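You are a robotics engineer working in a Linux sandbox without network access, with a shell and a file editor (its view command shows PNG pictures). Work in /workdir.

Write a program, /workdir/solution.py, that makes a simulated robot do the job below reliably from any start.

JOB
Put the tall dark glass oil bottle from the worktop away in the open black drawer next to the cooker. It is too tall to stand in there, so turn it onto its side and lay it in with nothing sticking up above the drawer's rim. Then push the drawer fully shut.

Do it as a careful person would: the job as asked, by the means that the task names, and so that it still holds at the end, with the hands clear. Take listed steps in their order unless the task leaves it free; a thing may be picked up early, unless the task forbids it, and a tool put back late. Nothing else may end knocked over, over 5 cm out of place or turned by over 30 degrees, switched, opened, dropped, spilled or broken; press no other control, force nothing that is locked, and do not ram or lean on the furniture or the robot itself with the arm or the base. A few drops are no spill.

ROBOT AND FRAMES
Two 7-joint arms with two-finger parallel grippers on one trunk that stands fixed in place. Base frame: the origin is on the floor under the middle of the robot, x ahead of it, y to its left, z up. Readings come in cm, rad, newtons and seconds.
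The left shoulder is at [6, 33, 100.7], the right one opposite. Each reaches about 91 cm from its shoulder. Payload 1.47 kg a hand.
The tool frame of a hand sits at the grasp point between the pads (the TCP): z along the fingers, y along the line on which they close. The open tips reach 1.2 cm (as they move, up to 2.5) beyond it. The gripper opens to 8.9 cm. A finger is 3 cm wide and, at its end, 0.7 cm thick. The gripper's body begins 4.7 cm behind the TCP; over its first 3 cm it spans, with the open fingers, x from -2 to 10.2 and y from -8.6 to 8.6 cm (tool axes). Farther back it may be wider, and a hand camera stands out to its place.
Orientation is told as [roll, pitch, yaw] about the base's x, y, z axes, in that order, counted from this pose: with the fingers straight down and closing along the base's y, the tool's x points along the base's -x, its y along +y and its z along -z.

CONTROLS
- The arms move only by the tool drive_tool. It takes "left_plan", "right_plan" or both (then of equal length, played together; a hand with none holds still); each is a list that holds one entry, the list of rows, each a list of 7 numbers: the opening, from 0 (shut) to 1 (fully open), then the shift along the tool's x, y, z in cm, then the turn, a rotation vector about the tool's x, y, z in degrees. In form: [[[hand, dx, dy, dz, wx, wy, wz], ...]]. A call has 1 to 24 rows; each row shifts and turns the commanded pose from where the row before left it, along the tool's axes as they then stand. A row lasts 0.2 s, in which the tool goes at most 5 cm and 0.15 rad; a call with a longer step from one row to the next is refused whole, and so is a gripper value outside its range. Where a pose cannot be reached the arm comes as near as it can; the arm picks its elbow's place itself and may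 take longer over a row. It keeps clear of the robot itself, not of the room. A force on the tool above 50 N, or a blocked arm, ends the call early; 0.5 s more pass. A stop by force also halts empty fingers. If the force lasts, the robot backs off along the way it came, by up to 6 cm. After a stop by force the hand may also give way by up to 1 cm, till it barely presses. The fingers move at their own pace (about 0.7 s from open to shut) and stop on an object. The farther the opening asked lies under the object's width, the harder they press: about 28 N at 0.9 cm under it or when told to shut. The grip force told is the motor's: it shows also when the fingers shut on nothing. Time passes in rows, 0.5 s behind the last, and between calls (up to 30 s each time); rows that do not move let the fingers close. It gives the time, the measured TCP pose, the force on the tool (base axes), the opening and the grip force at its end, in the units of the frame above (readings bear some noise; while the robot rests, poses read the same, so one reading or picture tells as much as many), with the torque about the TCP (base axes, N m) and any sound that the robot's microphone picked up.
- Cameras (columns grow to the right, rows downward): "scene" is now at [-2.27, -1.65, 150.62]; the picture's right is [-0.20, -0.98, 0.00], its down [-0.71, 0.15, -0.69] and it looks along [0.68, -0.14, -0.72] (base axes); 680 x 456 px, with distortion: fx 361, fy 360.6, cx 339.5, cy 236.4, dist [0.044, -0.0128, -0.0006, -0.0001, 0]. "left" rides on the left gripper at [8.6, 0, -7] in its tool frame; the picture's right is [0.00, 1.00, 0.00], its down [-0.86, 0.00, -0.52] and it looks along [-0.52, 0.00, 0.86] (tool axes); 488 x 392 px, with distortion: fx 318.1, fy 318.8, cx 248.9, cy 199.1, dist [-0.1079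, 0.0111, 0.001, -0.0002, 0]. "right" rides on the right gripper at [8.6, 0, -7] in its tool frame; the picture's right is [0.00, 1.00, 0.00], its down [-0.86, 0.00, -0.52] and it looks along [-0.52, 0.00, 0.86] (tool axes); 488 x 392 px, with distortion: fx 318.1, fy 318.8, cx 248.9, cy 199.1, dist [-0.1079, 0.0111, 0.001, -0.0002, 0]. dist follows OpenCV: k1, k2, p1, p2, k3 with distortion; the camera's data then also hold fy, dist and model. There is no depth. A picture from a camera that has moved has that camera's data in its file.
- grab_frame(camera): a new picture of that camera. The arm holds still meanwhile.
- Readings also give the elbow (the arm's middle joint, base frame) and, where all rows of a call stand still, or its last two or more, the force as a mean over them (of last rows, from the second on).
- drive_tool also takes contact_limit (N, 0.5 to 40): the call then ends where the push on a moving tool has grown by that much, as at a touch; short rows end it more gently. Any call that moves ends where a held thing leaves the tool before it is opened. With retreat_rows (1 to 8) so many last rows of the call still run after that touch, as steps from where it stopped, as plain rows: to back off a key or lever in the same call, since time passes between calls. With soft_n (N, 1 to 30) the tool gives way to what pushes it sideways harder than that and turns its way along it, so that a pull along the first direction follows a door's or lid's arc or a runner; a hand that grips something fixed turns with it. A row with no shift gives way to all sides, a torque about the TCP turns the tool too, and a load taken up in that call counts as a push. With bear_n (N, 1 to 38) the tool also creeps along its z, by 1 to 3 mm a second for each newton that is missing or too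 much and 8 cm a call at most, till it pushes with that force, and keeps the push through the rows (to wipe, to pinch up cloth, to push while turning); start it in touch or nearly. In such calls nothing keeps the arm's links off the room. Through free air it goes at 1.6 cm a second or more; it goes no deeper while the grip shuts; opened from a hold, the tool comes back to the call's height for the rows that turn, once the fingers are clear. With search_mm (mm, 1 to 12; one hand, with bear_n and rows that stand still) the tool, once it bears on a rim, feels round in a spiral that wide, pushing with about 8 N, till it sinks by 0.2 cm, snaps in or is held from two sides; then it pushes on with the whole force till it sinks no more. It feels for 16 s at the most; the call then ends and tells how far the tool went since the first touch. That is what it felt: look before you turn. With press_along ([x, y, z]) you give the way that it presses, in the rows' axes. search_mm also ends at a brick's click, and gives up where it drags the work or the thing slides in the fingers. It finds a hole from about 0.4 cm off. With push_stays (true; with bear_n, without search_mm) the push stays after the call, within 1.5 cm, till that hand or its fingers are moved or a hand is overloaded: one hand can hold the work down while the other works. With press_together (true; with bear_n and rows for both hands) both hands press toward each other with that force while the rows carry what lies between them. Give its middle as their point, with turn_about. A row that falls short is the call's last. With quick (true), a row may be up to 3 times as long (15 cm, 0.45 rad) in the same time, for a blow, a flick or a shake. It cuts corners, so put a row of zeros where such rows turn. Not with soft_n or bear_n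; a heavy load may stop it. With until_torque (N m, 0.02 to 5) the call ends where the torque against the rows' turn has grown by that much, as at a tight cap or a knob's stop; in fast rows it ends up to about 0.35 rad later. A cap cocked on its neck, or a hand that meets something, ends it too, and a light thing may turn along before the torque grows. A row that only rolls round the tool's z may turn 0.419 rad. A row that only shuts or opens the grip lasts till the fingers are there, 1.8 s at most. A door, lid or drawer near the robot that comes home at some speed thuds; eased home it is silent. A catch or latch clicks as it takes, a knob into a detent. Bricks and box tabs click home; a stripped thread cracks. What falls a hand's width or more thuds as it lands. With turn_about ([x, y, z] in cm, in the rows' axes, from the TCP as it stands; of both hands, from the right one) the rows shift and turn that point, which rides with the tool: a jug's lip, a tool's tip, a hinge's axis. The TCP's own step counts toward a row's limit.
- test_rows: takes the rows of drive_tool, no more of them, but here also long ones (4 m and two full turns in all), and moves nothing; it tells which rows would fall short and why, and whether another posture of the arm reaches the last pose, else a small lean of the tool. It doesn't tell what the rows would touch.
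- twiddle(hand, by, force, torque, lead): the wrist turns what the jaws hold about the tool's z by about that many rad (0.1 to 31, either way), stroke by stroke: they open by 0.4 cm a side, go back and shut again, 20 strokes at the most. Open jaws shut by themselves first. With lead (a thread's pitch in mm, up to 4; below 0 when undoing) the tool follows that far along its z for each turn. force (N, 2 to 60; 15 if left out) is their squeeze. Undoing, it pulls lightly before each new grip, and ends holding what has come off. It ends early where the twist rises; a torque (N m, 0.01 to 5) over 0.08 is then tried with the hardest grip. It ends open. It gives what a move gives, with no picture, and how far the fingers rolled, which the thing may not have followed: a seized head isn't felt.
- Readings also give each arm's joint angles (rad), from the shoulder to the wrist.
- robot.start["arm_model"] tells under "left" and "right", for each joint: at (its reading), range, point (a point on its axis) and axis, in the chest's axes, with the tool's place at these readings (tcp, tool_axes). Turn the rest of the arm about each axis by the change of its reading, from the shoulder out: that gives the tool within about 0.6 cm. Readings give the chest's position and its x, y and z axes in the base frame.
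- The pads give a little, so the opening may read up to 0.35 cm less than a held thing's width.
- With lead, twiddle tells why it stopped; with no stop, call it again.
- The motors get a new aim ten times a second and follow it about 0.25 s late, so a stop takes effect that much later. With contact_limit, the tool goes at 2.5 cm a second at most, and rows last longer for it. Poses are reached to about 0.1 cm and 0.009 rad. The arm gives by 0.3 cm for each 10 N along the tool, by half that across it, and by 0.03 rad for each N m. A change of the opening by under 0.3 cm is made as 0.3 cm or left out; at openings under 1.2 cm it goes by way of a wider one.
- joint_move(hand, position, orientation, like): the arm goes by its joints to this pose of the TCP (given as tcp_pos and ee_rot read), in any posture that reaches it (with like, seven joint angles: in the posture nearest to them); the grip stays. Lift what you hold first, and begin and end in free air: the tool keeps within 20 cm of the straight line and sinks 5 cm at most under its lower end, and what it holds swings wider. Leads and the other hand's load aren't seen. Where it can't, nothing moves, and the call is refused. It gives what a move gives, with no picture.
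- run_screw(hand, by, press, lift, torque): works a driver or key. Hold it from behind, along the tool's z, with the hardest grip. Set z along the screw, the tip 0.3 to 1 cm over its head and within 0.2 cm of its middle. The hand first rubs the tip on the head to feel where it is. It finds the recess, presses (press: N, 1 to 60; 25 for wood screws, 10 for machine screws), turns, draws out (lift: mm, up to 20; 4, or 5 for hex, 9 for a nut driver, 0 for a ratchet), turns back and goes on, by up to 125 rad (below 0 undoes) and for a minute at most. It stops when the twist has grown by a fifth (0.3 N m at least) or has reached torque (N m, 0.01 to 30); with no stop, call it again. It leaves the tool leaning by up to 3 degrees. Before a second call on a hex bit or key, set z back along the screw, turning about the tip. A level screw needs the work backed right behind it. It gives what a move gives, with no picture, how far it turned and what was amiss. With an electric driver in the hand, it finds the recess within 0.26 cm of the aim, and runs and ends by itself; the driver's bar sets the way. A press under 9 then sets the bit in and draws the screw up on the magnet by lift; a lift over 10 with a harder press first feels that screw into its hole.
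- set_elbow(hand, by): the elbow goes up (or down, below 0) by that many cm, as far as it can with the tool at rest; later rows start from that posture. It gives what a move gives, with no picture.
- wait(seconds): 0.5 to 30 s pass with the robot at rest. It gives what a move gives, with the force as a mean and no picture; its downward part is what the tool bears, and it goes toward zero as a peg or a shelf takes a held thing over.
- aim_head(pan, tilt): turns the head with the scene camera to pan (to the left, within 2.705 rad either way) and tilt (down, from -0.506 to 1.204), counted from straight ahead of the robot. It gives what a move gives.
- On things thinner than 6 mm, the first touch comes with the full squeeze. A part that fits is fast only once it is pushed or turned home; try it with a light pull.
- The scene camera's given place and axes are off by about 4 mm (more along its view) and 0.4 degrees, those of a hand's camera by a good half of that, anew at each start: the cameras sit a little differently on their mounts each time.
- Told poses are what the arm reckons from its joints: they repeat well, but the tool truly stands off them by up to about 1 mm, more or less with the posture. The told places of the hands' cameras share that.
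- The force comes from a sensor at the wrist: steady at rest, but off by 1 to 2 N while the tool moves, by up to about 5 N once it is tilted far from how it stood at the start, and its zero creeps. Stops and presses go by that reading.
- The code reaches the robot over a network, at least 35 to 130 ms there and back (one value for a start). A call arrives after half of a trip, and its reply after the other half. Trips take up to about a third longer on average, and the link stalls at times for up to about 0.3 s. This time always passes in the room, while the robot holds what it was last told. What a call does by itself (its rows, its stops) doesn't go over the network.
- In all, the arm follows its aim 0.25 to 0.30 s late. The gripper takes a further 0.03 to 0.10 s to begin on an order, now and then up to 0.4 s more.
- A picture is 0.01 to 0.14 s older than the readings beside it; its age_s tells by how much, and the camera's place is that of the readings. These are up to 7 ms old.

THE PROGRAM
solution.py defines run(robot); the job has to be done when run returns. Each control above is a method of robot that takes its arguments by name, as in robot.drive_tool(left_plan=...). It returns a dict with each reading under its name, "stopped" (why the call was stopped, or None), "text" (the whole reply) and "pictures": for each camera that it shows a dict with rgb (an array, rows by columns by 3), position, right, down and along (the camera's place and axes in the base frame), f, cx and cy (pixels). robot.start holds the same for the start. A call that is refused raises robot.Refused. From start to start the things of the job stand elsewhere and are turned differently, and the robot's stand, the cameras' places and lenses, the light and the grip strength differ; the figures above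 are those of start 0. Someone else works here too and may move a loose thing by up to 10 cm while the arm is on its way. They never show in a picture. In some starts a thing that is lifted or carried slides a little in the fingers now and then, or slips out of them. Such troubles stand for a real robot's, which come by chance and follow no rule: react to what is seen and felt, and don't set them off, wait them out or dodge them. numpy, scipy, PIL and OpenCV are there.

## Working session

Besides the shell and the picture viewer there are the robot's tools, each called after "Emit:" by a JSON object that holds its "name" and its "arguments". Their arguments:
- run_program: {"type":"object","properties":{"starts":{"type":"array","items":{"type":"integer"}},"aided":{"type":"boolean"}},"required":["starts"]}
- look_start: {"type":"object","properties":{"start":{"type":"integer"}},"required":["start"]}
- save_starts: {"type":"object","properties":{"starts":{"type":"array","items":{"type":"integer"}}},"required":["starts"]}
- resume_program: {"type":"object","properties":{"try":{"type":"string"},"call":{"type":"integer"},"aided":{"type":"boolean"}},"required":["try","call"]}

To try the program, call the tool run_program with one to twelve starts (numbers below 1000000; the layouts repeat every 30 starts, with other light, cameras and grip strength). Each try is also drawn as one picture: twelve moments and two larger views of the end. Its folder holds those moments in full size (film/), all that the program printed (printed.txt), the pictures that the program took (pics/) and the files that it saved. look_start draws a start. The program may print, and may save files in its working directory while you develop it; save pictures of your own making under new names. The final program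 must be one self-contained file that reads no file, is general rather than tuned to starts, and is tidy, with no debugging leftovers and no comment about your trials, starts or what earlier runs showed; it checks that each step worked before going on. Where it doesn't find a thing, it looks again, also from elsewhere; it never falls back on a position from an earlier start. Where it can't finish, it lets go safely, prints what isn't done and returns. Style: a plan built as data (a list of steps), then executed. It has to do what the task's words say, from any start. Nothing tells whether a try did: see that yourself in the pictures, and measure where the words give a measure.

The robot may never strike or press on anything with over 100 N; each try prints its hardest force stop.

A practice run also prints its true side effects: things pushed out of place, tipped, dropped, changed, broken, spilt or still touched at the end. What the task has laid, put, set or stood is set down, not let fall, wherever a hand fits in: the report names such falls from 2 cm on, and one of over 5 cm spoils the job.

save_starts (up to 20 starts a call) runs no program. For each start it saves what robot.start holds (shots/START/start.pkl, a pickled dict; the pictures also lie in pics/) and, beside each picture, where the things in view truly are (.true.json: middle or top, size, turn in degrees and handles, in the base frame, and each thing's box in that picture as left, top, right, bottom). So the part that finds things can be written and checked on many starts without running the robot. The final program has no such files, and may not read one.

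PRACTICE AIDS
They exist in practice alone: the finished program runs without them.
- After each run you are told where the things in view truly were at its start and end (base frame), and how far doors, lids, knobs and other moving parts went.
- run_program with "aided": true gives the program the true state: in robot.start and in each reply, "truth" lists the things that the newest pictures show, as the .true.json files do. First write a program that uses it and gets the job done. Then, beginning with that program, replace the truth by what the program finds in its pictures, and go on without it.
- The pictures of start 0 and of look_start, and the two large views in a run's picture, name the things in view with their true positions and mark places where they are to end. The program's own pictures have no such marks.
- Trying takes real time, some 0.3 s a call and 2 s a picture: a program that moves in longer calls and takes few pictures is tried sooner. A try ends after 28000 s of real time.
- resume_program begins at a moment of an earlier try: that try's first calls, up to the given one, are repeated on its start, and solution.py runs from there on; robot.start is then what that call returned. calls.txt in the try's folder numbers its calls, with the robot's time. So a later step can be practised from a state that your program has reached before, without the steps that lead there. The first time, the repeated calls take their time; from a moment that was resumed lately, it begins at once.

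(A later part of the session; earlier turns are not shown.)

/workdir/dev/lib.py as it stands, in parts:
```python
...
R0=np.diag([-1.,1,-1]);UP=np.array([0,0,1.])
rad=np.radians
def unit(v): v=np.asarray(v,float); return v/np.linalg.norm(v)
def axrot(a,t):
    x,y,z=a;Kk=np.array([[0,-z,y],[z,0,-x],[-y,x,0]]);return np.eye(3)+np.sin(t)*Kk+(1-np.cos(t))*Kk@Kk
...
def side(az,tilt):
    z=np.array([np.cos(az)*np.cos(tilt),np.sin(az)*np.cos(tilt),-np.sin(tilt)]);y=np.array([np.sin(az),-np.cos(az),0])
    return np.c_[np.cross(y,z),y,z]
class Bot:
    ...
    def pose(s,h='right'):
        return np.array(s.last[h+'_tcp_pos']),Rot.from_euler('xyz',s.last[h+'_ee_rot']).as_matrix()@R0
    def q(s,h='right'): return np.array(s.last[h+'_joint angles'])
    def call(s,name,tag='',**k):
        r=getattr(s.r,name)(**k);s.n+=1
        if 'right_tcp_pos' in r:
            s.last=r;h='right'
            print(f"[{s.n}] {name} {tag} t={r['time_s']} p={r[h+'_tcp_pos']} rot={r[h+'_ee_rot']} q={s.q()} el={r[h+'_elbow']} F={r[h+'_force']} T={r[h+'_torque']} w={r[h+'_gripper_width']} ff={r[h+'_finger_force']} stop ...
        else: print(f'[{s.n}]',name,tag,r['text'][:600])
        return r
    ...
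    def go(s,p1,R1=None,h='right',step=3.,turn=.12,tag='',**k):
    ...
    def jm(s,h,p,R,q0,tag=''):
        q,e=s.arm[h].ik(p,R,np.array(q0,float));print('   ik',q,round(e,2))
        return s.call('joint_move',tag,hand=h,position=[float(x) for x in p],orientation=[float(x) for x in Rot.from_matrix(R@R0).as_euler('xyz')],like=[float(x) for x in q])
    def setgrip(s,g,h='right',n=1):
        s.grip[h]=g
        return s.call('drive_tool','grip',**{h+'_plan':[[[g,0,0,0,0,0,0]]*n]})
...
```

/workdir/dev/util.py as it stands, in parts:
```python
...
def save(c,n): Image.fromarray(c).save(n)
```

Emit:
{"name": "run_program", "arguments": {"starts": [0], "aided": true}}

```text
start 0: the program ran to its end; ended at 51 s after 48 calls; force stops 0; side effects: none; picture: runs/003_start0/film.png
truly, at the start (base frame, cm): olive oil bottle middle [82.9, -11.2, 105.8], turned -169.0 degrees; left cabinet middle drawer middle [61.1, 4.3, 50.5], slid to 40.0 (shut 0.0, open 42.0); front left knob middle [49.4, -28.3, 82.1], turned to 0.0 degrees (shut 0.0, open 160.0); back left knob middle [40.9, -36.8, 82.1], turned to 0.0 degrees (shut 0.0, open 160.0)
truly, at the end (base frame, cm): olive oil bottle middle [59.7, 0.4, 46.8], turned 42.0 degrees; left cabinet middle drawer middle [61.1, 4.3, 50.5], slid to 40.0 (shut 0.0, open 42.0); front left knob middle [49.4, -28.3, 82.1], turned to 0.0 degrees (shut 0.0, open 160.0); left cabinet top drawer middle [90.6, -25.3, 76.4], slid to 0.0 (shut 0.0, open 42.0); back left knob middle [40.9, -36.8, 82.1], turned to 0.0 degrees (shut 0.0, open 160.0)
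truly, parts that move: left cabinet middle drawer slides from 0 (shut) to 420 (open) mm: 400 at the start, 400 to 400 on the way, 400 at the end; front left knob turns from 0 (shut) to 160 (open) degrees: 0 at the start, 0 to 0 on the way, 0 at the end; back left knob turns from 0 (shut) to 160 (open) degrees: 0 at the start, 0 to 0 on the way, 0 at the end; left cabinet top drawer slides from 0 (shut) to 420 (open) mm: 0 at the start, 0 to 0 on the way, 0 at the end; right sink unit sink cupboard door turns from 0 (shut) to 94 (open) degrees: 0 at the start, 0 to 0 on the way, 0 at the end
 -0.85, 46.31] rot=[0.005, -0.265, -0.787] q=[ 0.48  1.62  0.18  0.91 -0.76  0.66 -1.27] el=[31.18, -18.69, 94.0] F=[-0.4, 0.5, -6.1] T=[-0.02, 0.01, 0.05] w=6.11 ff=27.8 stop=stopped in row 7 (right hand): the force on the tool changed by as much as was asked; the commanded pose now lies on the row's line, as far along as the tool got pics=[]
      err [-0.03 -0.1  -4.31] [-0.07  0.33  0.02]
time_s: 42.9
left_tcp_pos: [28.04, 31.93, 128.0]
left_ee_rot: [0.0, 0.0, 0.0]
left_force: [0.0, 0.0, 0.3]
left_torque: [0.02, 0.0, 0.01]
left_gripper_width: 8.87
left_finger_force: 0.0
left_joint angles: [0.684, -0.6, -0.272, 1.574, -0.182, 2.142, -2.784]
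left_elbow: [-2.69, 41.9, 127.69]
right_tcp_pos: [60.63, -0.85, 46.31]
right_ee_rot: [0.005, -0.265, -0.787]
right_force: [-0.4, 0.5, -6.1]
right_torque: [-0.02, 0.01, 0.05]
right_gripper_width: 6.11
right_finger_force: 27.8
right_joint angles: [0.483, 1.625, 0.183, 0.908, -0.756, 0.66, -1.272]
right_elbow: [31.18, -18.69, 94.0]
right joints allow a turn about the tool's z of: [4.887, -1.745]
chest position: [0.01, 0.01, 100.7]
chest axes: [[1.0, 0.0, -0.0001], [0.0, 1.0, 0.0], [0.0001, 0.0, 1.0]]
head pan, tilt: [-0.049, 0.723]
stopped in row 7 (right hand): the force on the tool changed by as much as was asked; the commanded pose now lies on the row's line, as far along as the tool got
[39] wait  t=44.0 p=[60.65, -0.87, 46.31] rot=[0.005, -0.265, -0.787] q=[ 0.48  1.62  0.18  0.91 -0.76  0.66 -1.27] el=[31.2, -18.7, 93.88] F=[-0.7, 0.5, -6.4] T=[-0.16, -0.09, -0.06] w=6.11 ff=27.9 stop=None pics=[]
[40] grab_frame scene taken
[41] grab_frame right taken
[42] drive_tool grip t=45.9 p=[60.65, -0.87, 46.31] rot=[0.005, -0.265, -0.787] q=[ 0.48  1.63  0.18  0.91 -0.75  0.66 -1.27] el=[31.2, -18.7, 93.88] F=[-0.2, 0.3, 0.3] T=[-0.05, -0.01, -0.01] w=7.69 ff=0.1 stop=None pics=[]
[43] grab_frame right taken
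[44] drive_tool  t=47.7 p=[59.53, 0.17, 52.07] rot=[0.007, -0.265, -0.787] q=[ 0.48  1.4   0.18  1.17 -0.78  0.64 -1.2 ] el=[31.9, -18.4, 100.69] F=[-0.1, 0.2, 0.2] T=[-0.04, -0.02, -0.01] w=7.69 ff=0.0 stop=None pics=[]
      err [-0.01  0.05  0.03] [-0.08  0.08 -0.03]
[45] grab_frame right taken
[46] drive_tool  t=50.5 p=[59.01, 0.9, 81.99] rot=[0.004, -0.262, -0.783] q=[ 0.37  0.71  0.36  1.53 -0.6   0.99 -1.36] el=[26.59, -23.09, 119.81] F=[0.2, 0.2, 0.3] T=[-0.04, 0.03, -0.01] w=7.69 ff=0.1 stop=None pics=[]
      err [-0.18 -0.08  0.01] [-0.   -0.24 -0.18]
[47] grab_frame right taken
[48] grab_frame scene taken
```

```bash
cd /workdir/runs/003_start0; ls . pics film; grep -E '^\[|err|ik|radial' printed.txt | grep -v grab_frame | cut -c1-300; head -20 calls.txt
```

```text
.:
calls.txt
film
film.png
pics
printed.txt
solution.py

film:
00_0s.png
01_6s.png
02_10s.png
03_16s.png
04_16s.png
05_28s.png
06_30s.png
07_37s.png
08_41s.png
09_44s.png
10_51s.png
11_51s.png

pics:
000_left.json
000_left.png
000_right.json
000_right.png
000_scene.json
000_scene.png
005_scene.json
005_scene.png
007_right.json
007_right.png
008_scene.json
008_scene.png
010_right.json
010_right.png
012_right.json
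012_right.png
015_right.json
015_right.png
016_scene.json
016_scene.png
019_right.json
019_right.png
022_right.json
022_right.png
023_scene.json
023_scene.png
029_right.json
029_right.png
030_scene.json
030_scene.png
033_right.json
033_right.png
034_scene.json
034_scene.png
036_scene.json
036_scene.png
039_scene.json
039_scene.png
040_left.json
040_left.png
043_scene.json
043_scene.png
044_right.json
044_right.png
046_right.json
046_right.png
048_right.json
048_right.png
051_right.json
051_right.png
052_scene.json
052_scene.png
[1] drive_tool  t=2.4 p=[35.43, -16.57, 120.4] rot=[-0.003, 0.0, 0.002] q=[ 1.2  -0.43 -0.46  1.71 -0.2   1.82 -2.42] el=[5.42, -41.21, 129.3] F=[0.1, -0.2, 0.0] T=[0.02, 0.01, 0.0] w=8.87 ff=0.0 stop=None pics=[]
      err [ 0.    0.06 -0.01] [0. 0. 0.]
[2] drive_tool  t=5.0 p=[29.96, -51.98, 128.04] rot=[0.002, 0.0, 0.002] q=[ 1.35 -0.89 -0.61  1.3  -0.79  2.47 -2.88] el=[4.71, -53.2, 122.49] F=[0.1, 0.0, 0.1] T=[0.01, 0.0, 0.0] w=8.87 ff=0.1 stop=None pics=[]
      err [ 0.04 -0.02 -0.04] [-0.29 -0.    0.  ]
[3] aim_head  t=6.1 p=[29.97, -51.96, 128.03] rot=[-0.003, 0.0, 0.002] q=[ 1.35 -0.89 -0.61  1.3  -0.8   2.47 -2.88] el=[4.6, -53.19, 122.59] F=[-0.1, -0.2, -0.2] T=[0.03, -0.02, 0.0] w=8.87 ff=0.1 stop=None pics=[]
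radial 15.820805674299129 az 11.000000000000004
   ik [ 0.28 -0.07 -0.    2.43  0.   -0.52 -0.  ] 0.0
[5] joint_move view t=10.3 p=[62.48, -17.0, 112.54] rot=[0.0, 1.311, -2.866] q=[ 0.43 -0.07 -0.15  2.43  0.02 -0.53 -0.03] el=[9.1, -32.4, 130.29] F=[0.2, 0.6, -0.1] T=[-0.04, -0.02, -0.07] w=8.87 ff=0.1 stop=None pics=[]
[8] drive_tool  t=12.6 p=[71.44, -13.41, 107.02] rot=[-0.004, 1.305, -2.955] q=[ 0.5   0.33 -0.13  2.09  0.3  -0.59 -0.16] el=[18.99, -26.7, 126.69] F=[0.2, 0.3, 0.2] T=[-0.04, 0.01, -0.05] w=8.87 ff=0.0 stop=None pics=[]
      err [ 0.08 -0.   -0.01] [-0.02 -0.24  0.09]
[10] drive_tool  t=13.9 p=[77.2, -12.3, 105.51] rot=[0.003, 1.313, -2.95] q=[ 0.46  0.52 -0.13  1.84  0.27 -0.54 -0.13] el=[23.51, -25.1, 123.52] F=[0.1, 0.4, 0.5] T=[-0.04, 0.05, -0.05] w=8.87 ff=0.0 stop=None pics=[]
      err [ 0.01 -0.01 -0.06] [-0.    0.23  0.19]
[12] drive_tool  t=15.5 p=[83.17, -11.14, 103.87] rot=[0.003, 1.311, -2.941] q=[ 0.41  0.73 -0.12  1.54  0.24 -0.44 -0.1 ] el=[27.69, -24.09, 118.99] F=[0.2, 0.3, 0.4] T=[-0.05, 0.04, -0.05] w=8.87 ff=0.1 stop=None pics=[]
      err [ 0.01 -0.   -0.05] [ 0.02  0.12 -0.33]
[15] wait  t=16.7 p=[83.17, -11.13, 103.87] rot=[0.003, 1.309, -2.939] q=[ 0.41  0.73 -0.12  1.54  0.24 -0.44 -0.1 ] el=[27.69, -24.09, 118.99] F=[0.2, 0.3, 0.4] T=[-0.04, 0.04, -0.05] w=8.87 ff=0.1 stop=None pics=[]
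[16] drive_tool grip t=17.9 p=[83.16, -11.07, 103.89] rot=[0.004, 1.311, -2.937] q=[ 0.41  0.73 -0.12  1.54  0.23 -0.44 -0.1 ] el=[27.71, -24.2, 119.01] F=[0.4, 2.1, 0.3] T=[-0.01, 0.01, -0.07] w=6.11 ff=28.2 stop=None pics=[]
[18] drive_tool lift t=19.5 p=[82.92, -11.28, 108.77] rot=[0.012, 1.307, -2.931] q=[ 0.45  0.65 -0.16  1.53  0.26 -0.34 -0.12] el=[26.0, -24.3, 120.88] F=[0.5, 0.4, -7.2] T=[-0.05, 0.05, -0.03] w=6.11 ff=28.1 stop=None pics=[]
      err [-0.02  0.08  0.13] [ 0.16 -0.2   0.1 ]
[19] wait  t=20.6 p=[82.93, -11.26, 108.8] rot=[0.012, 1.307, -2.931] q=[ 0.45  0.65 -0.17  1.53  0.26 -0.34 -0.12] el=[26.0, -24.3, 120.88] F=[0.3, 0.3, -7.5] T=[-0.03, 0.01, -0.04] w=6.11 ff=28.0 stop=None pics=[]
[22] drive_tool back t=24.3 p=[56.04, 3.76, 112.1] rot=[-0.004, 1.307, -2.521] q=[ 0.49  0.04  0.16  2.31  0.06 -0.52 -0.05] el=[11.3, -29.21, 129.81] F=[0.2, 0.2, -7.5] T=[-0.04, 0.0, -0.01] w=6.11 ff=28.2 stop=None pics=[]
      err [-0.04 -0.12 -0.1 ] [ 0.02 -0.13  0.45]
[23] wait  t=25.3 p=[56.05, 3.75, 112.07] rot=[-0.004, 1.307, -2.521] q=[ 0.49  0.04  0.16  2.31  0.06 -0.52 -0.05] el=[11.3, -29.21, 129.81] F=[0.2, 0.2, -7.6] T=[-0.04, -0.02, -0.01] w=6.11 ff=27.7 stop=None pics=[]
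[24] drive_tool pitch t=28.1 p=[57.5, 2.26, 95.04] rot=[0.0, 0.004, -2.503] q=[ 0.43  0.56  0.24  1.34 -0.13  1.26  0.04] el=[23.61, -23.59, 122.79] F=[-0.4, -0.2, -7.2] T=[0.13, -0.19, -0.01] w=6.11 ff=27.9 stop=None pics=[]
      err [-0.09 -0.03 -0.04] [-0.14  0.18 -0.36]
[25] wait  t=29.2 p=[57.48, 2.27, 95.05] rot=[-0.001, 0.005, -2.503] q=[ 0.43  0.56  0.24  1.34 -0.13  1.25  0.04] el=[23.49, -23.59, 122.91] F=[-0.3, 0.0, -7.9] T=[0.08, -0.17, -0.01] w=6.11 ff=27.8 stop=None pics=[]
[[-0.68  0.71  0.18]
[28] drive_tool roll t=33.2 p=[59.49, 0.04, 84.9] rot=[-0.005, -0.259, -0.789] q=[ 0.33  0.67  0.4   1.5  -0.59  1.05 -1.4 ] el=[26.2, -23.89, 120.61] F=[-0.5, 0.8, -7.9] T=[-0.08, -0.02, -0.01] w=6.11 ff=27.3 stop=None pics=[]
      err [0.05 0.07 0.1 ] [ 0.08 -0.31  0.28]
[29] wait  t=34.2 p=[59.54, 0.06, 84.95] rot=[-0.003, -0.259, -0.791] q=[ 0.33  0.67  0.4   1.5  -0.59  1.06 -1.4 ] el=[26.2, -23.89, 120.61] F=[-0.3, 0.3, -7.7] T=[0.0, 0.01, 0.01] w=6.11 ff=27.7 stop=None pics=[]
[32] drive_tool down t=37.3 p=[60.57, -1.1, 61.93] rot=[-0.007, -0.262, -0.782] q=[ 0.41  1.13  0.24  1.39 -0.76  0.72 -1.25] el=[31.81, -20.6, 108.7] F=[-0.2, 0.2, -7.6] T=[0.03, 0.03, 0.01] w=6.11 ff=27.7 stop=None pics=[]
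      err [0.03 0.15 0.07] [ 0.28 -0.27 -0.09]
[34] drive_tool down t=39.8 p=[60.65, -0.75, 48.05] rot=[0.005, -0.265, -0.787] q=[ 0.47  1.55  0.18  0.99 -0.76  0.65 -1.25] el=[31.68, -18.71, 96.0] F=[0.0, 0.0, -7.8] T=[0.04, 0.05, 0.0] w=6.11 ff=28.1 stop=None pics=[]
      err [-0.05 -0.2  -0.05] [-0.07  0.33  0.02]
[35] wait  t=40.8 p=[60.66, -0.78, 48.05] rot=[0.005, -0.264, -0.787] q=[ 0.47  1.55  0.18  0.99 -0.76  0.65 -1.26] el=[31.68, -18.71, 96.0] F=[-0.2, 0.2, -7.7] T=[0.01, 0.02, 0.0] w=6.11 ff=27.9 stop=None pics=[]
[38] drive_tool touch t=42.9 p=[60.63, -0.85, 46.31] rot=[0.005, -0.265, -0.787] q=[ 0.48  1.62  0.18  0.91 -0.76  0.66 -1.27] el=[31.18, -18.69, 94.0] F=[-0.4, 0.5, -6.1] T=[-0.02, 0.01, 0.05] w=6.11 ff=27.8 stop=stopped in row 7 (right hand): the force on the tool changed by as much as was asked; 
      err [-0.03 -0.1  -4.31] [-0.07  0.33  0.02]
[39] wait  t=44.0 p=[60.65, -0.87, 46.31] rot=[0.005, -0.265, -0.787] q=[ 0.48  1.62  0.18  0.91 -0.76  0.66 -1.27] el=[31.2, -18.7, 93.88] F=[-0.7, 0.5, -6.4] T=[-0.16, -0.09, -0.06] w=6.11 ff=27.9 stop=None pics=[]
[42] drive_tool grip t=45.9 p=[60.65, -0.87, 46.31] rot=[0.005, -0.265, -0.787] q=[ 0.48  1.63  0.18  0.91 -0.75  0.66 -1.27] el=[31.2, -18.7, 93.88] F=[-0.2, 0.3, 0.3] T=[-0.05, -0.01, -0.01] w=7.69 ff=0.1 stop=None pics=[]
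[44] drive_tool  t=47.7 p=[59.53, 0.17, 52.07] rot=[0.007, -0.265, -0.787] q=[ 0.48  1.4   0.18  1.17 -0.78  0.64 -1.2 ] el=[31.9, -18.4, 100.69] F=[-0.1, 0.2, 0.2] T=[-0.04, -0.02, -0.01] w=7.69 ff=0.0 stop=None pics=[]
      err [-0.01  0.05  0.03] [-0.08  0.08 -0.03]
[46] drive_tool  t=50.5 p=[59.01, 0.9, 81.99] rot=[0.004, -0.262, -0.783] q=[ 0.37  0.71  0.36  1.53 -0.6   0.99 -1.36] el=[26.59, -23.09, 119.81] F=[0.2, 0.2, 0.3] T=[-0.04, 0.03, -0.01] w=7.69 ff=0.1 stop=None pics=[]
      err [-0.18 -0.08  0.01] [-0.   -0.24 -0.18]
1 2.4 s drive_tool
2 5.0 s drive_tool
3 6.1 s aim_head
4 6.2 s grab_frame
5 10.3 s joint_move
6 10.4 s grab_frame
7 10.4 s grab_frame
8 12.6 s drive_tool
9 12.7 s grab_frame
10 13.9 s drive_tool
11 13.9 s grab_frame
12 15.5 s drive_tool
13 15.6 s grab_frame
14 15.7 s grab_frame
15 16.7 s wait
16 17.9 s drive_tool
17 18.0 s grab_frame
18 19.5 s drive_tool
19 20.6 s wait
20 20.6 s grab_frame
```

View /workdir/runs/003_start0/film.png

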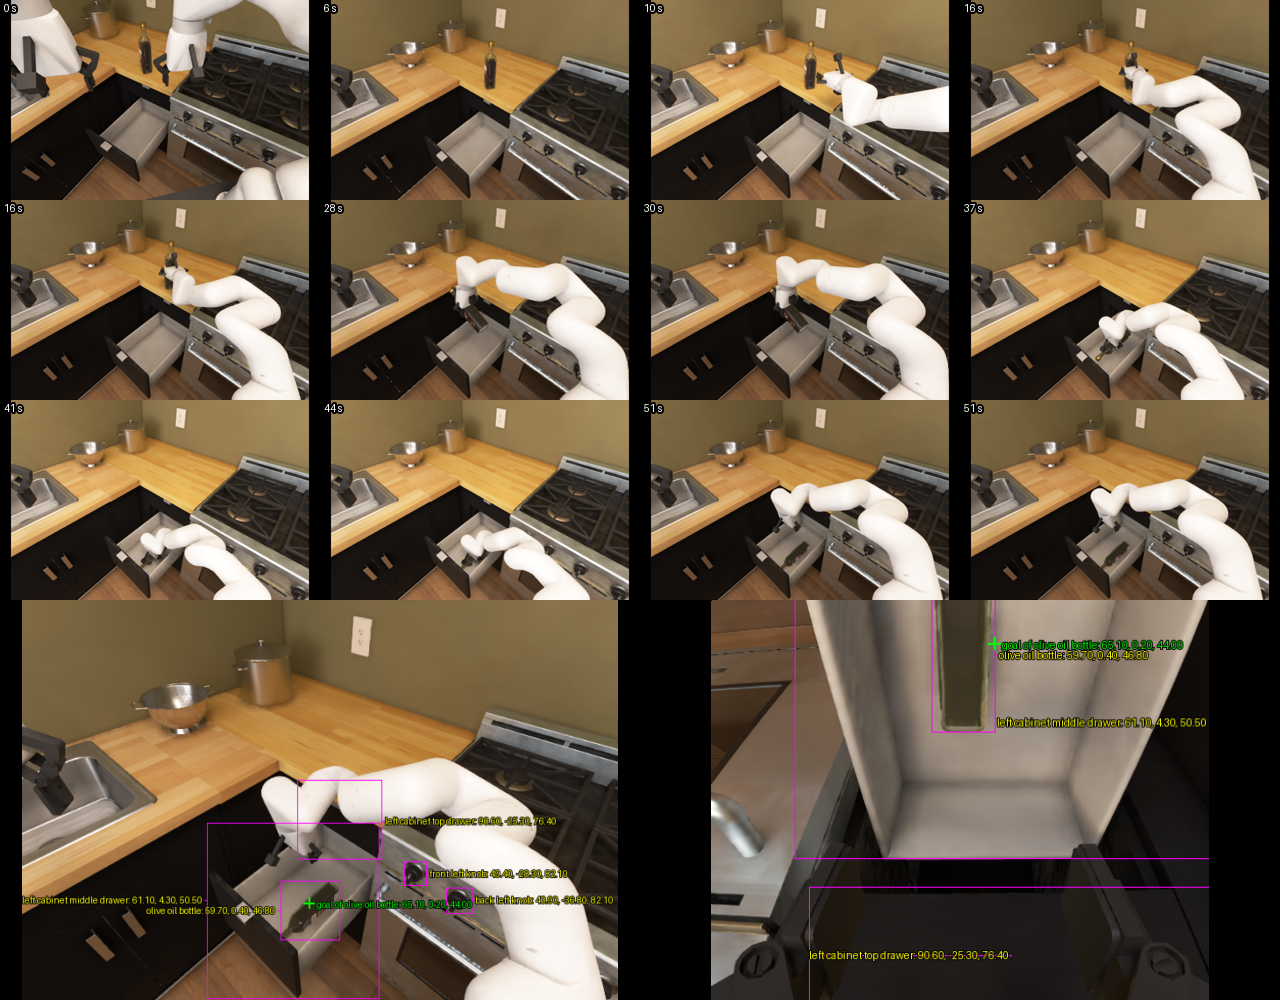

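```bash
cd /workdir/runs/003_start0/pics; cat > /workdir/dev/mont.py <<'EOF'
import sys
from PIL import Image, ImageDraw
def mont(files,out,cols=4,scale=1):
    ims=[Image.open(f).convert('RGB') for f in files]
    w=max(i.width for i in ims);h=max(i.height for i in ims)
    W=Image.new('RGB',(w*cols,h*((len(ims)+cols-1)//cols)))
    for j,(i,f) in enumerate(zip(ims,files)):
        ImageDraw.Draw(i).text((4,4),'/'.join(f.split('/')[-3:]),fill=(0,255,0))
        W.paste(i,(w*(j%cols),h*(j//cols)))
    if scale!=1: W=W.resize((int(W.width*scale),int(W.height*scale)),Image.LANCZOS)
    W.save(out)
if __name__=='__main__': mont(sys.argv[4:],sys.argv[1],int(sys.argv[2]),float(sys.argv[3]))
EOF
python3 /workdir/dev/mont.py /tmp/a.png 4 1 007_right.png 010_right.png 012_right.png 015_right.png 019_right.png 022_right.png 033_right.png 044_right.png 046_right.png 048_right.png 051_right.png 040_left.png; python3 /workdir/dev/mont.py /tmp/b.png 2 1.3 005_scene.png 016_scene.png 034_scene.png 043_scene.png
```

```text
(no output)
```

View /tmp/a.png

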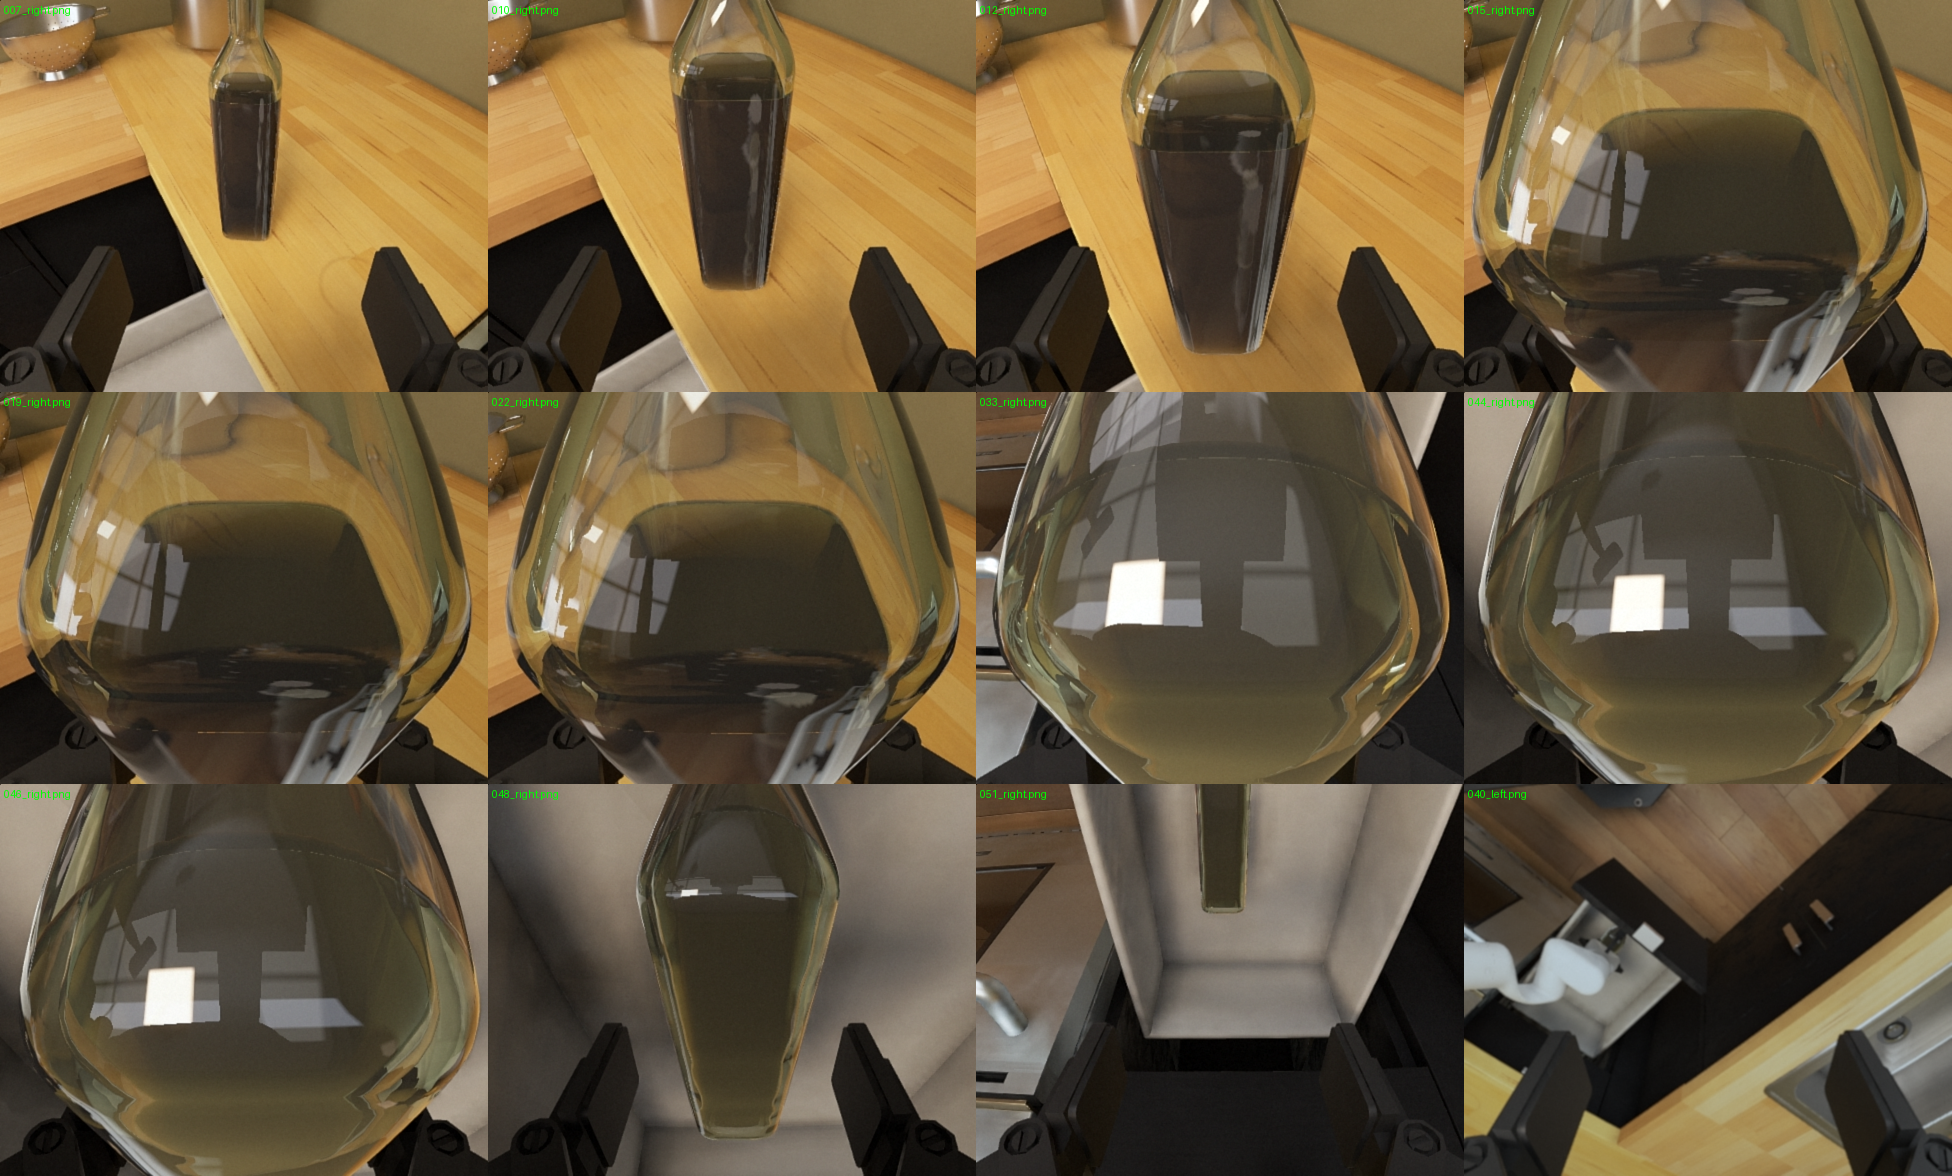

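View /tmp/b.png

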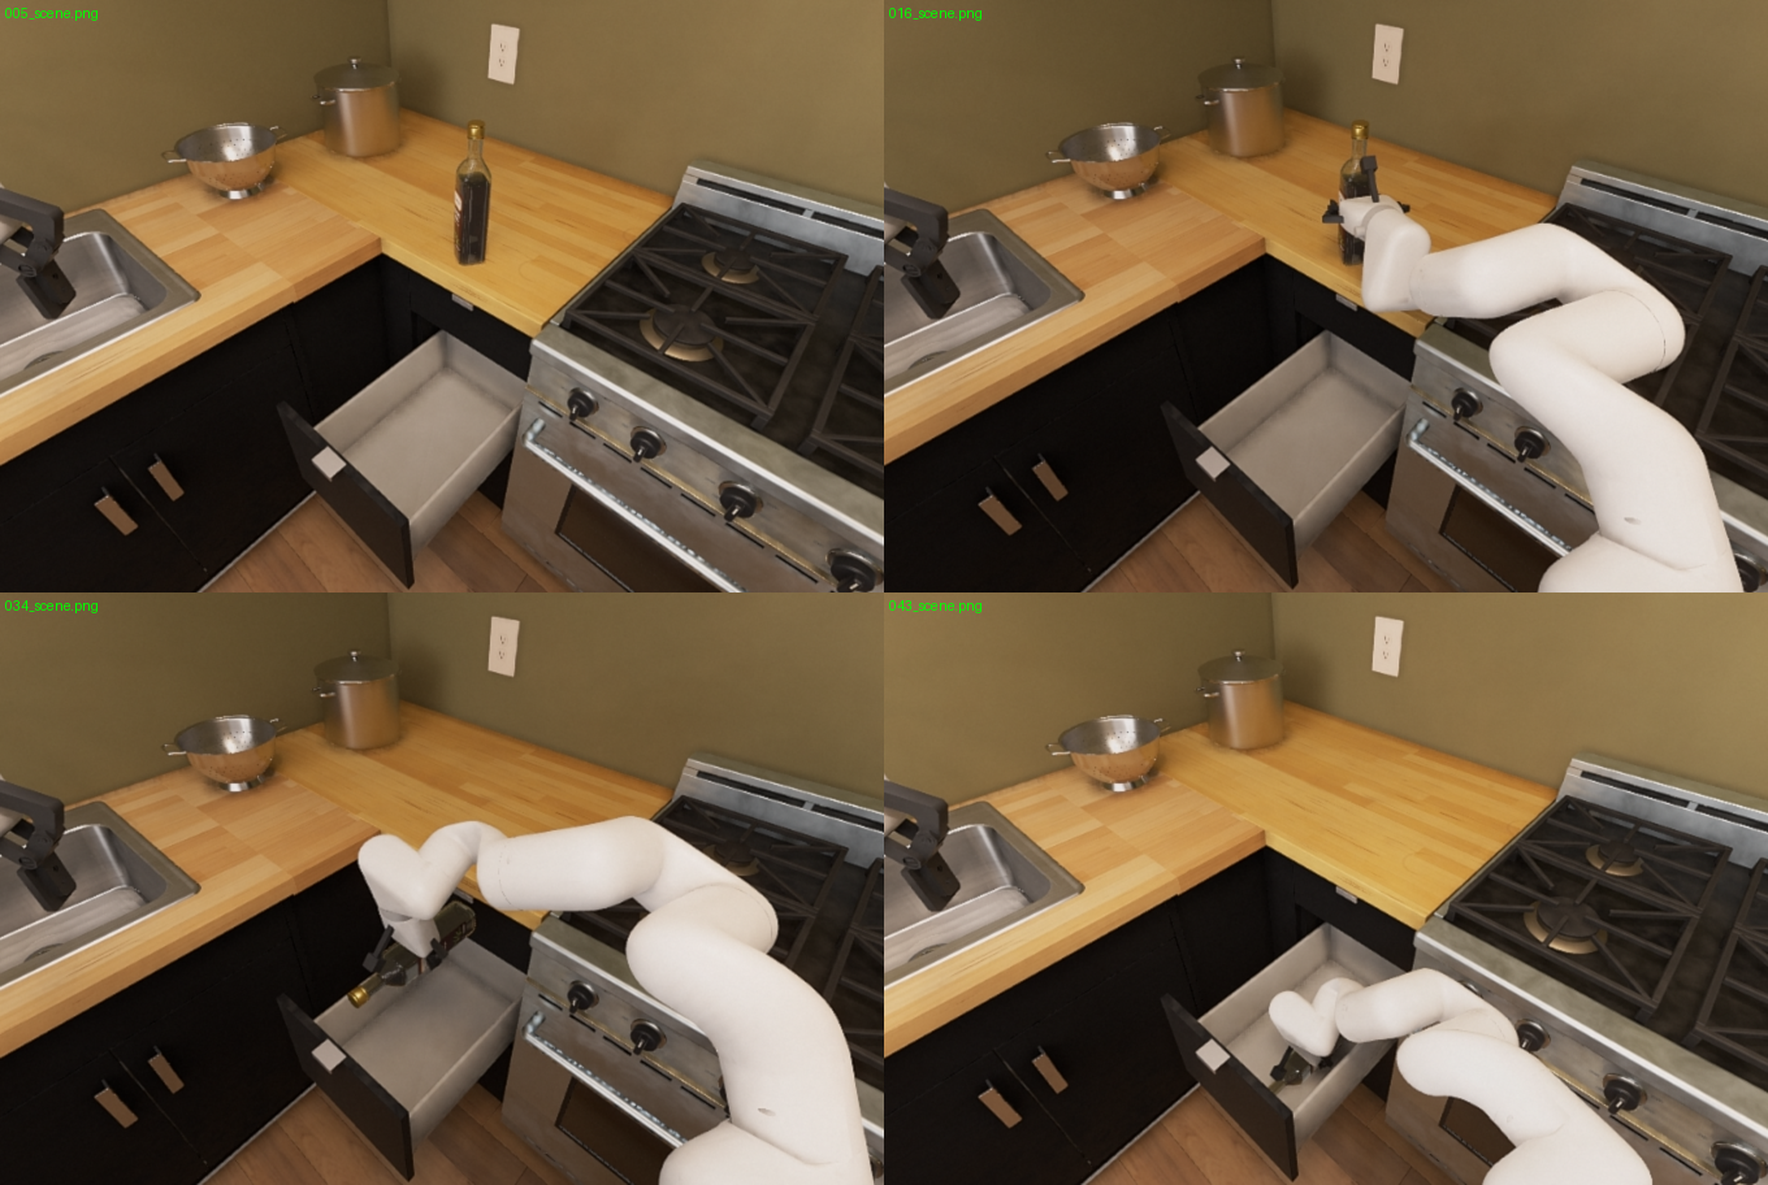

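```bash
cd /workdir; cat > dev/exp2.py <<'EOF'
def things(r):
    t=r.get('truth') or []
    if isinstance(t,dict): t=t['things']
    return {x['name']:x for x in t}
def wdist(S,p,R):
    d=S-(p-24.7*R[:,2]);a=d@R[:,2]
    return np.hypot(a,np.linalg.norm(d-a*R[:,2])-7.6)
def run(robot):
    b=Bot(robot);data=[];th=things(robot.start)
    def look(c,tag):
        r=b.call('grab_frame',c,camera=c);t=things(r);th.update(t)
        data.append(dict(tag=tag,cam=c,pic=r['pictures'][c],truth=t,pose=b.pose(),q=b.q()))
        bt=t.get('olive oil bottle')
        if bt:
            p,R=b.pose();print('   truth',tag,bt['centre'],bt['yaw'],bt['tilt'],'in hand',R.T@(np.array(bt['centre'])-p))
    try: job(robot,b,th,look)
    finally: pickle.dump(data,open('data.pkl','wb'))
def job(robot,b,th,look):
    dr=th['left cabinet middle drawer']
    H=np.array(dr['handles'][0])*[1,1,0];U=-unit(dr['axis']);V=np.cross(UP,U)
    D=lambda u,v,z:H+u*U+v*V+z*UP
    S=b.arm['right'].pt[0];al=rad(15)
    b.go(np.array([28,32,130.]),R0@np.eye(3),h='left',step=4)
    b.jm('right',np.array([46,-42,118.]),side(rad(0),rad(15)),[-.2,-.3,0,2.4,0,-.5,0],'ready')
    b.call('aim_head',pan=-0.05,tilt=0.72)
    look('scene','survey');look('right','survey');look('left','survey')
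    def bottle():
        bt=th['olive oil bottle'];c=np.array(bt['centre']);c[2]=91.4+12.5;return c,rad(bt['yaw'])
    for attempt in range(3):
        c,yaw=bottle();r0=np.arctan2(c[1]-S[1],c[0]-S[0])
        Rv=side(r0,al);b.go(c-24*Rv[:,2]+2*UP,Rv,tag='view');look('right','view');look('scene','view')
        c,yaw=bottle();r0=np.arctan2(c[1]-S[1],c[0]-S[0])
        dev=(yaw-r0+np.pi/4)%(np.pi/2)-np.pi/4
        for f in np.linspace(1,0,41):
            Rg=side(r0+f*dev,al)
            if wdist(S,c,Rg)<64.2: break
        print('D',np.linalg.norm(c-S),'dev',np.degrees(dev),'used',np.degrees(f*dev),'wd',wdist(S,c,Rg))
        ok=True
        for s in (13,7):
            b.go(c-s*Rg[:,2],Rg,tag=f'near{s}');look('right',f'near{s}')
            if np.linalg.norm(bottle()[0]-c)>.5: print('MOVED',c,bottle()[0]);ok=False;break
        if ok: break
    b.go(c,Rg,step=1.2,tag='in');look('right','in')
    b.setgrip(0);look('right','grip')
    r=b.go(c+5*UP,step=1.5,tag='lift');look('right','lift');look('scene','lift')
    def lost(r):
        if r['stopped'] or r['right_gripper_width']<3:
            print('TROUBLE',r['text']);b.call('wait',seconds=1.5);look('right','lost');look('scene','lost');look('left','lost');return True
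    if lost(r): return
    p1=D(18,-4,110);a1=np.arctan2(p1[1]-S[1],p1[0]-S[0])
    r=b.go(p1,side(a1,al),tag='back');look('right','back');look('scene','back');look('left','back')
    if lost(r): return
    r=b.go(D(19,-4,95),side(a1,np.pi/2),tag='pitch');look('right','pitch')
    if lost(r): return
    Rl=axrot(V,-al)@np.c_[-U,V,-UP]
    r=b.go(D(22,-4,82),Rl,tag='roll');look('right','roll');look('scene','roll');look('left','roll')
    if lost(r): return
    for v in np.arange(-1,-6.1,-.5):
        if wdist(S,D(24.5,v,46),Rl)<63.5: break
    print('v',v,wdist(S,D(24.5,v,46),Rl))
    r=b.go(D(24.5,v,64),Rl,tag='down')
    if lost(r): return
    r=b.go(D(24.5,v,50),Rl,step=2,tag='down');look('right','low');look('scene','low');look('left','low')
    if lost(r): return
    r=b.go(D(24.5,v,44),Rl,step=.3,tag='touch',contact_limit=8);look('right','touch')
    r=b.setgrip((b.last['right_gripper_width']+1.6)/8.87)
    p,R=b.pose()
    b.go(p-7*R[:,2],step=1.5);look('right','up')
    b.go(D(14,-4,80));look('right','check');look('scene','check');look('left','check')
    b.grip['right']=0
    Rp=lambda a:axrot(V,-rad(a))@np.c_[-U,V,-UP]
    b.go(D(-4,-8,78),Rp(15),tag='over');b.go(D(-4,-8,66),Rp(15),tag='front');look('right','front');look('scene','front')
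    b.go(D(3,-8,66),Rp(15),step=.5,tag='meet',contact_limit=3)
    b.go(D(10,-8,66),Rp(22),step=.5,tag='push',contact_limit=38)
    b.go(D(20,-8,65),Rp(32),step=.5,tag='push',contact_limit=38)
    b.go(D(30,-8,65),Rp(40),step=.5,tag='push',contact_limit=38);look('scene','push')
    b.go(D(37,-8,65),Rp(40),step=.5,tag='push',contact_limit=38)
    r=b.go(D(42,-8,65),Rp(40),step=.21,tag='home',contact_limit=20);print(r['text'][-300:]);print('uvz',(b.pose()[0]-H)@np.c_[U,V,UP]);look('scene','home');look('left','home')
    b.go(D(18,-8,76),Rp(40),tag='away');look('right','shut');look('scene','shut');look('left','shut')
EOF
cat dev/lib.py dev/exp2.py > solution.py
```

```text
(no output)
```

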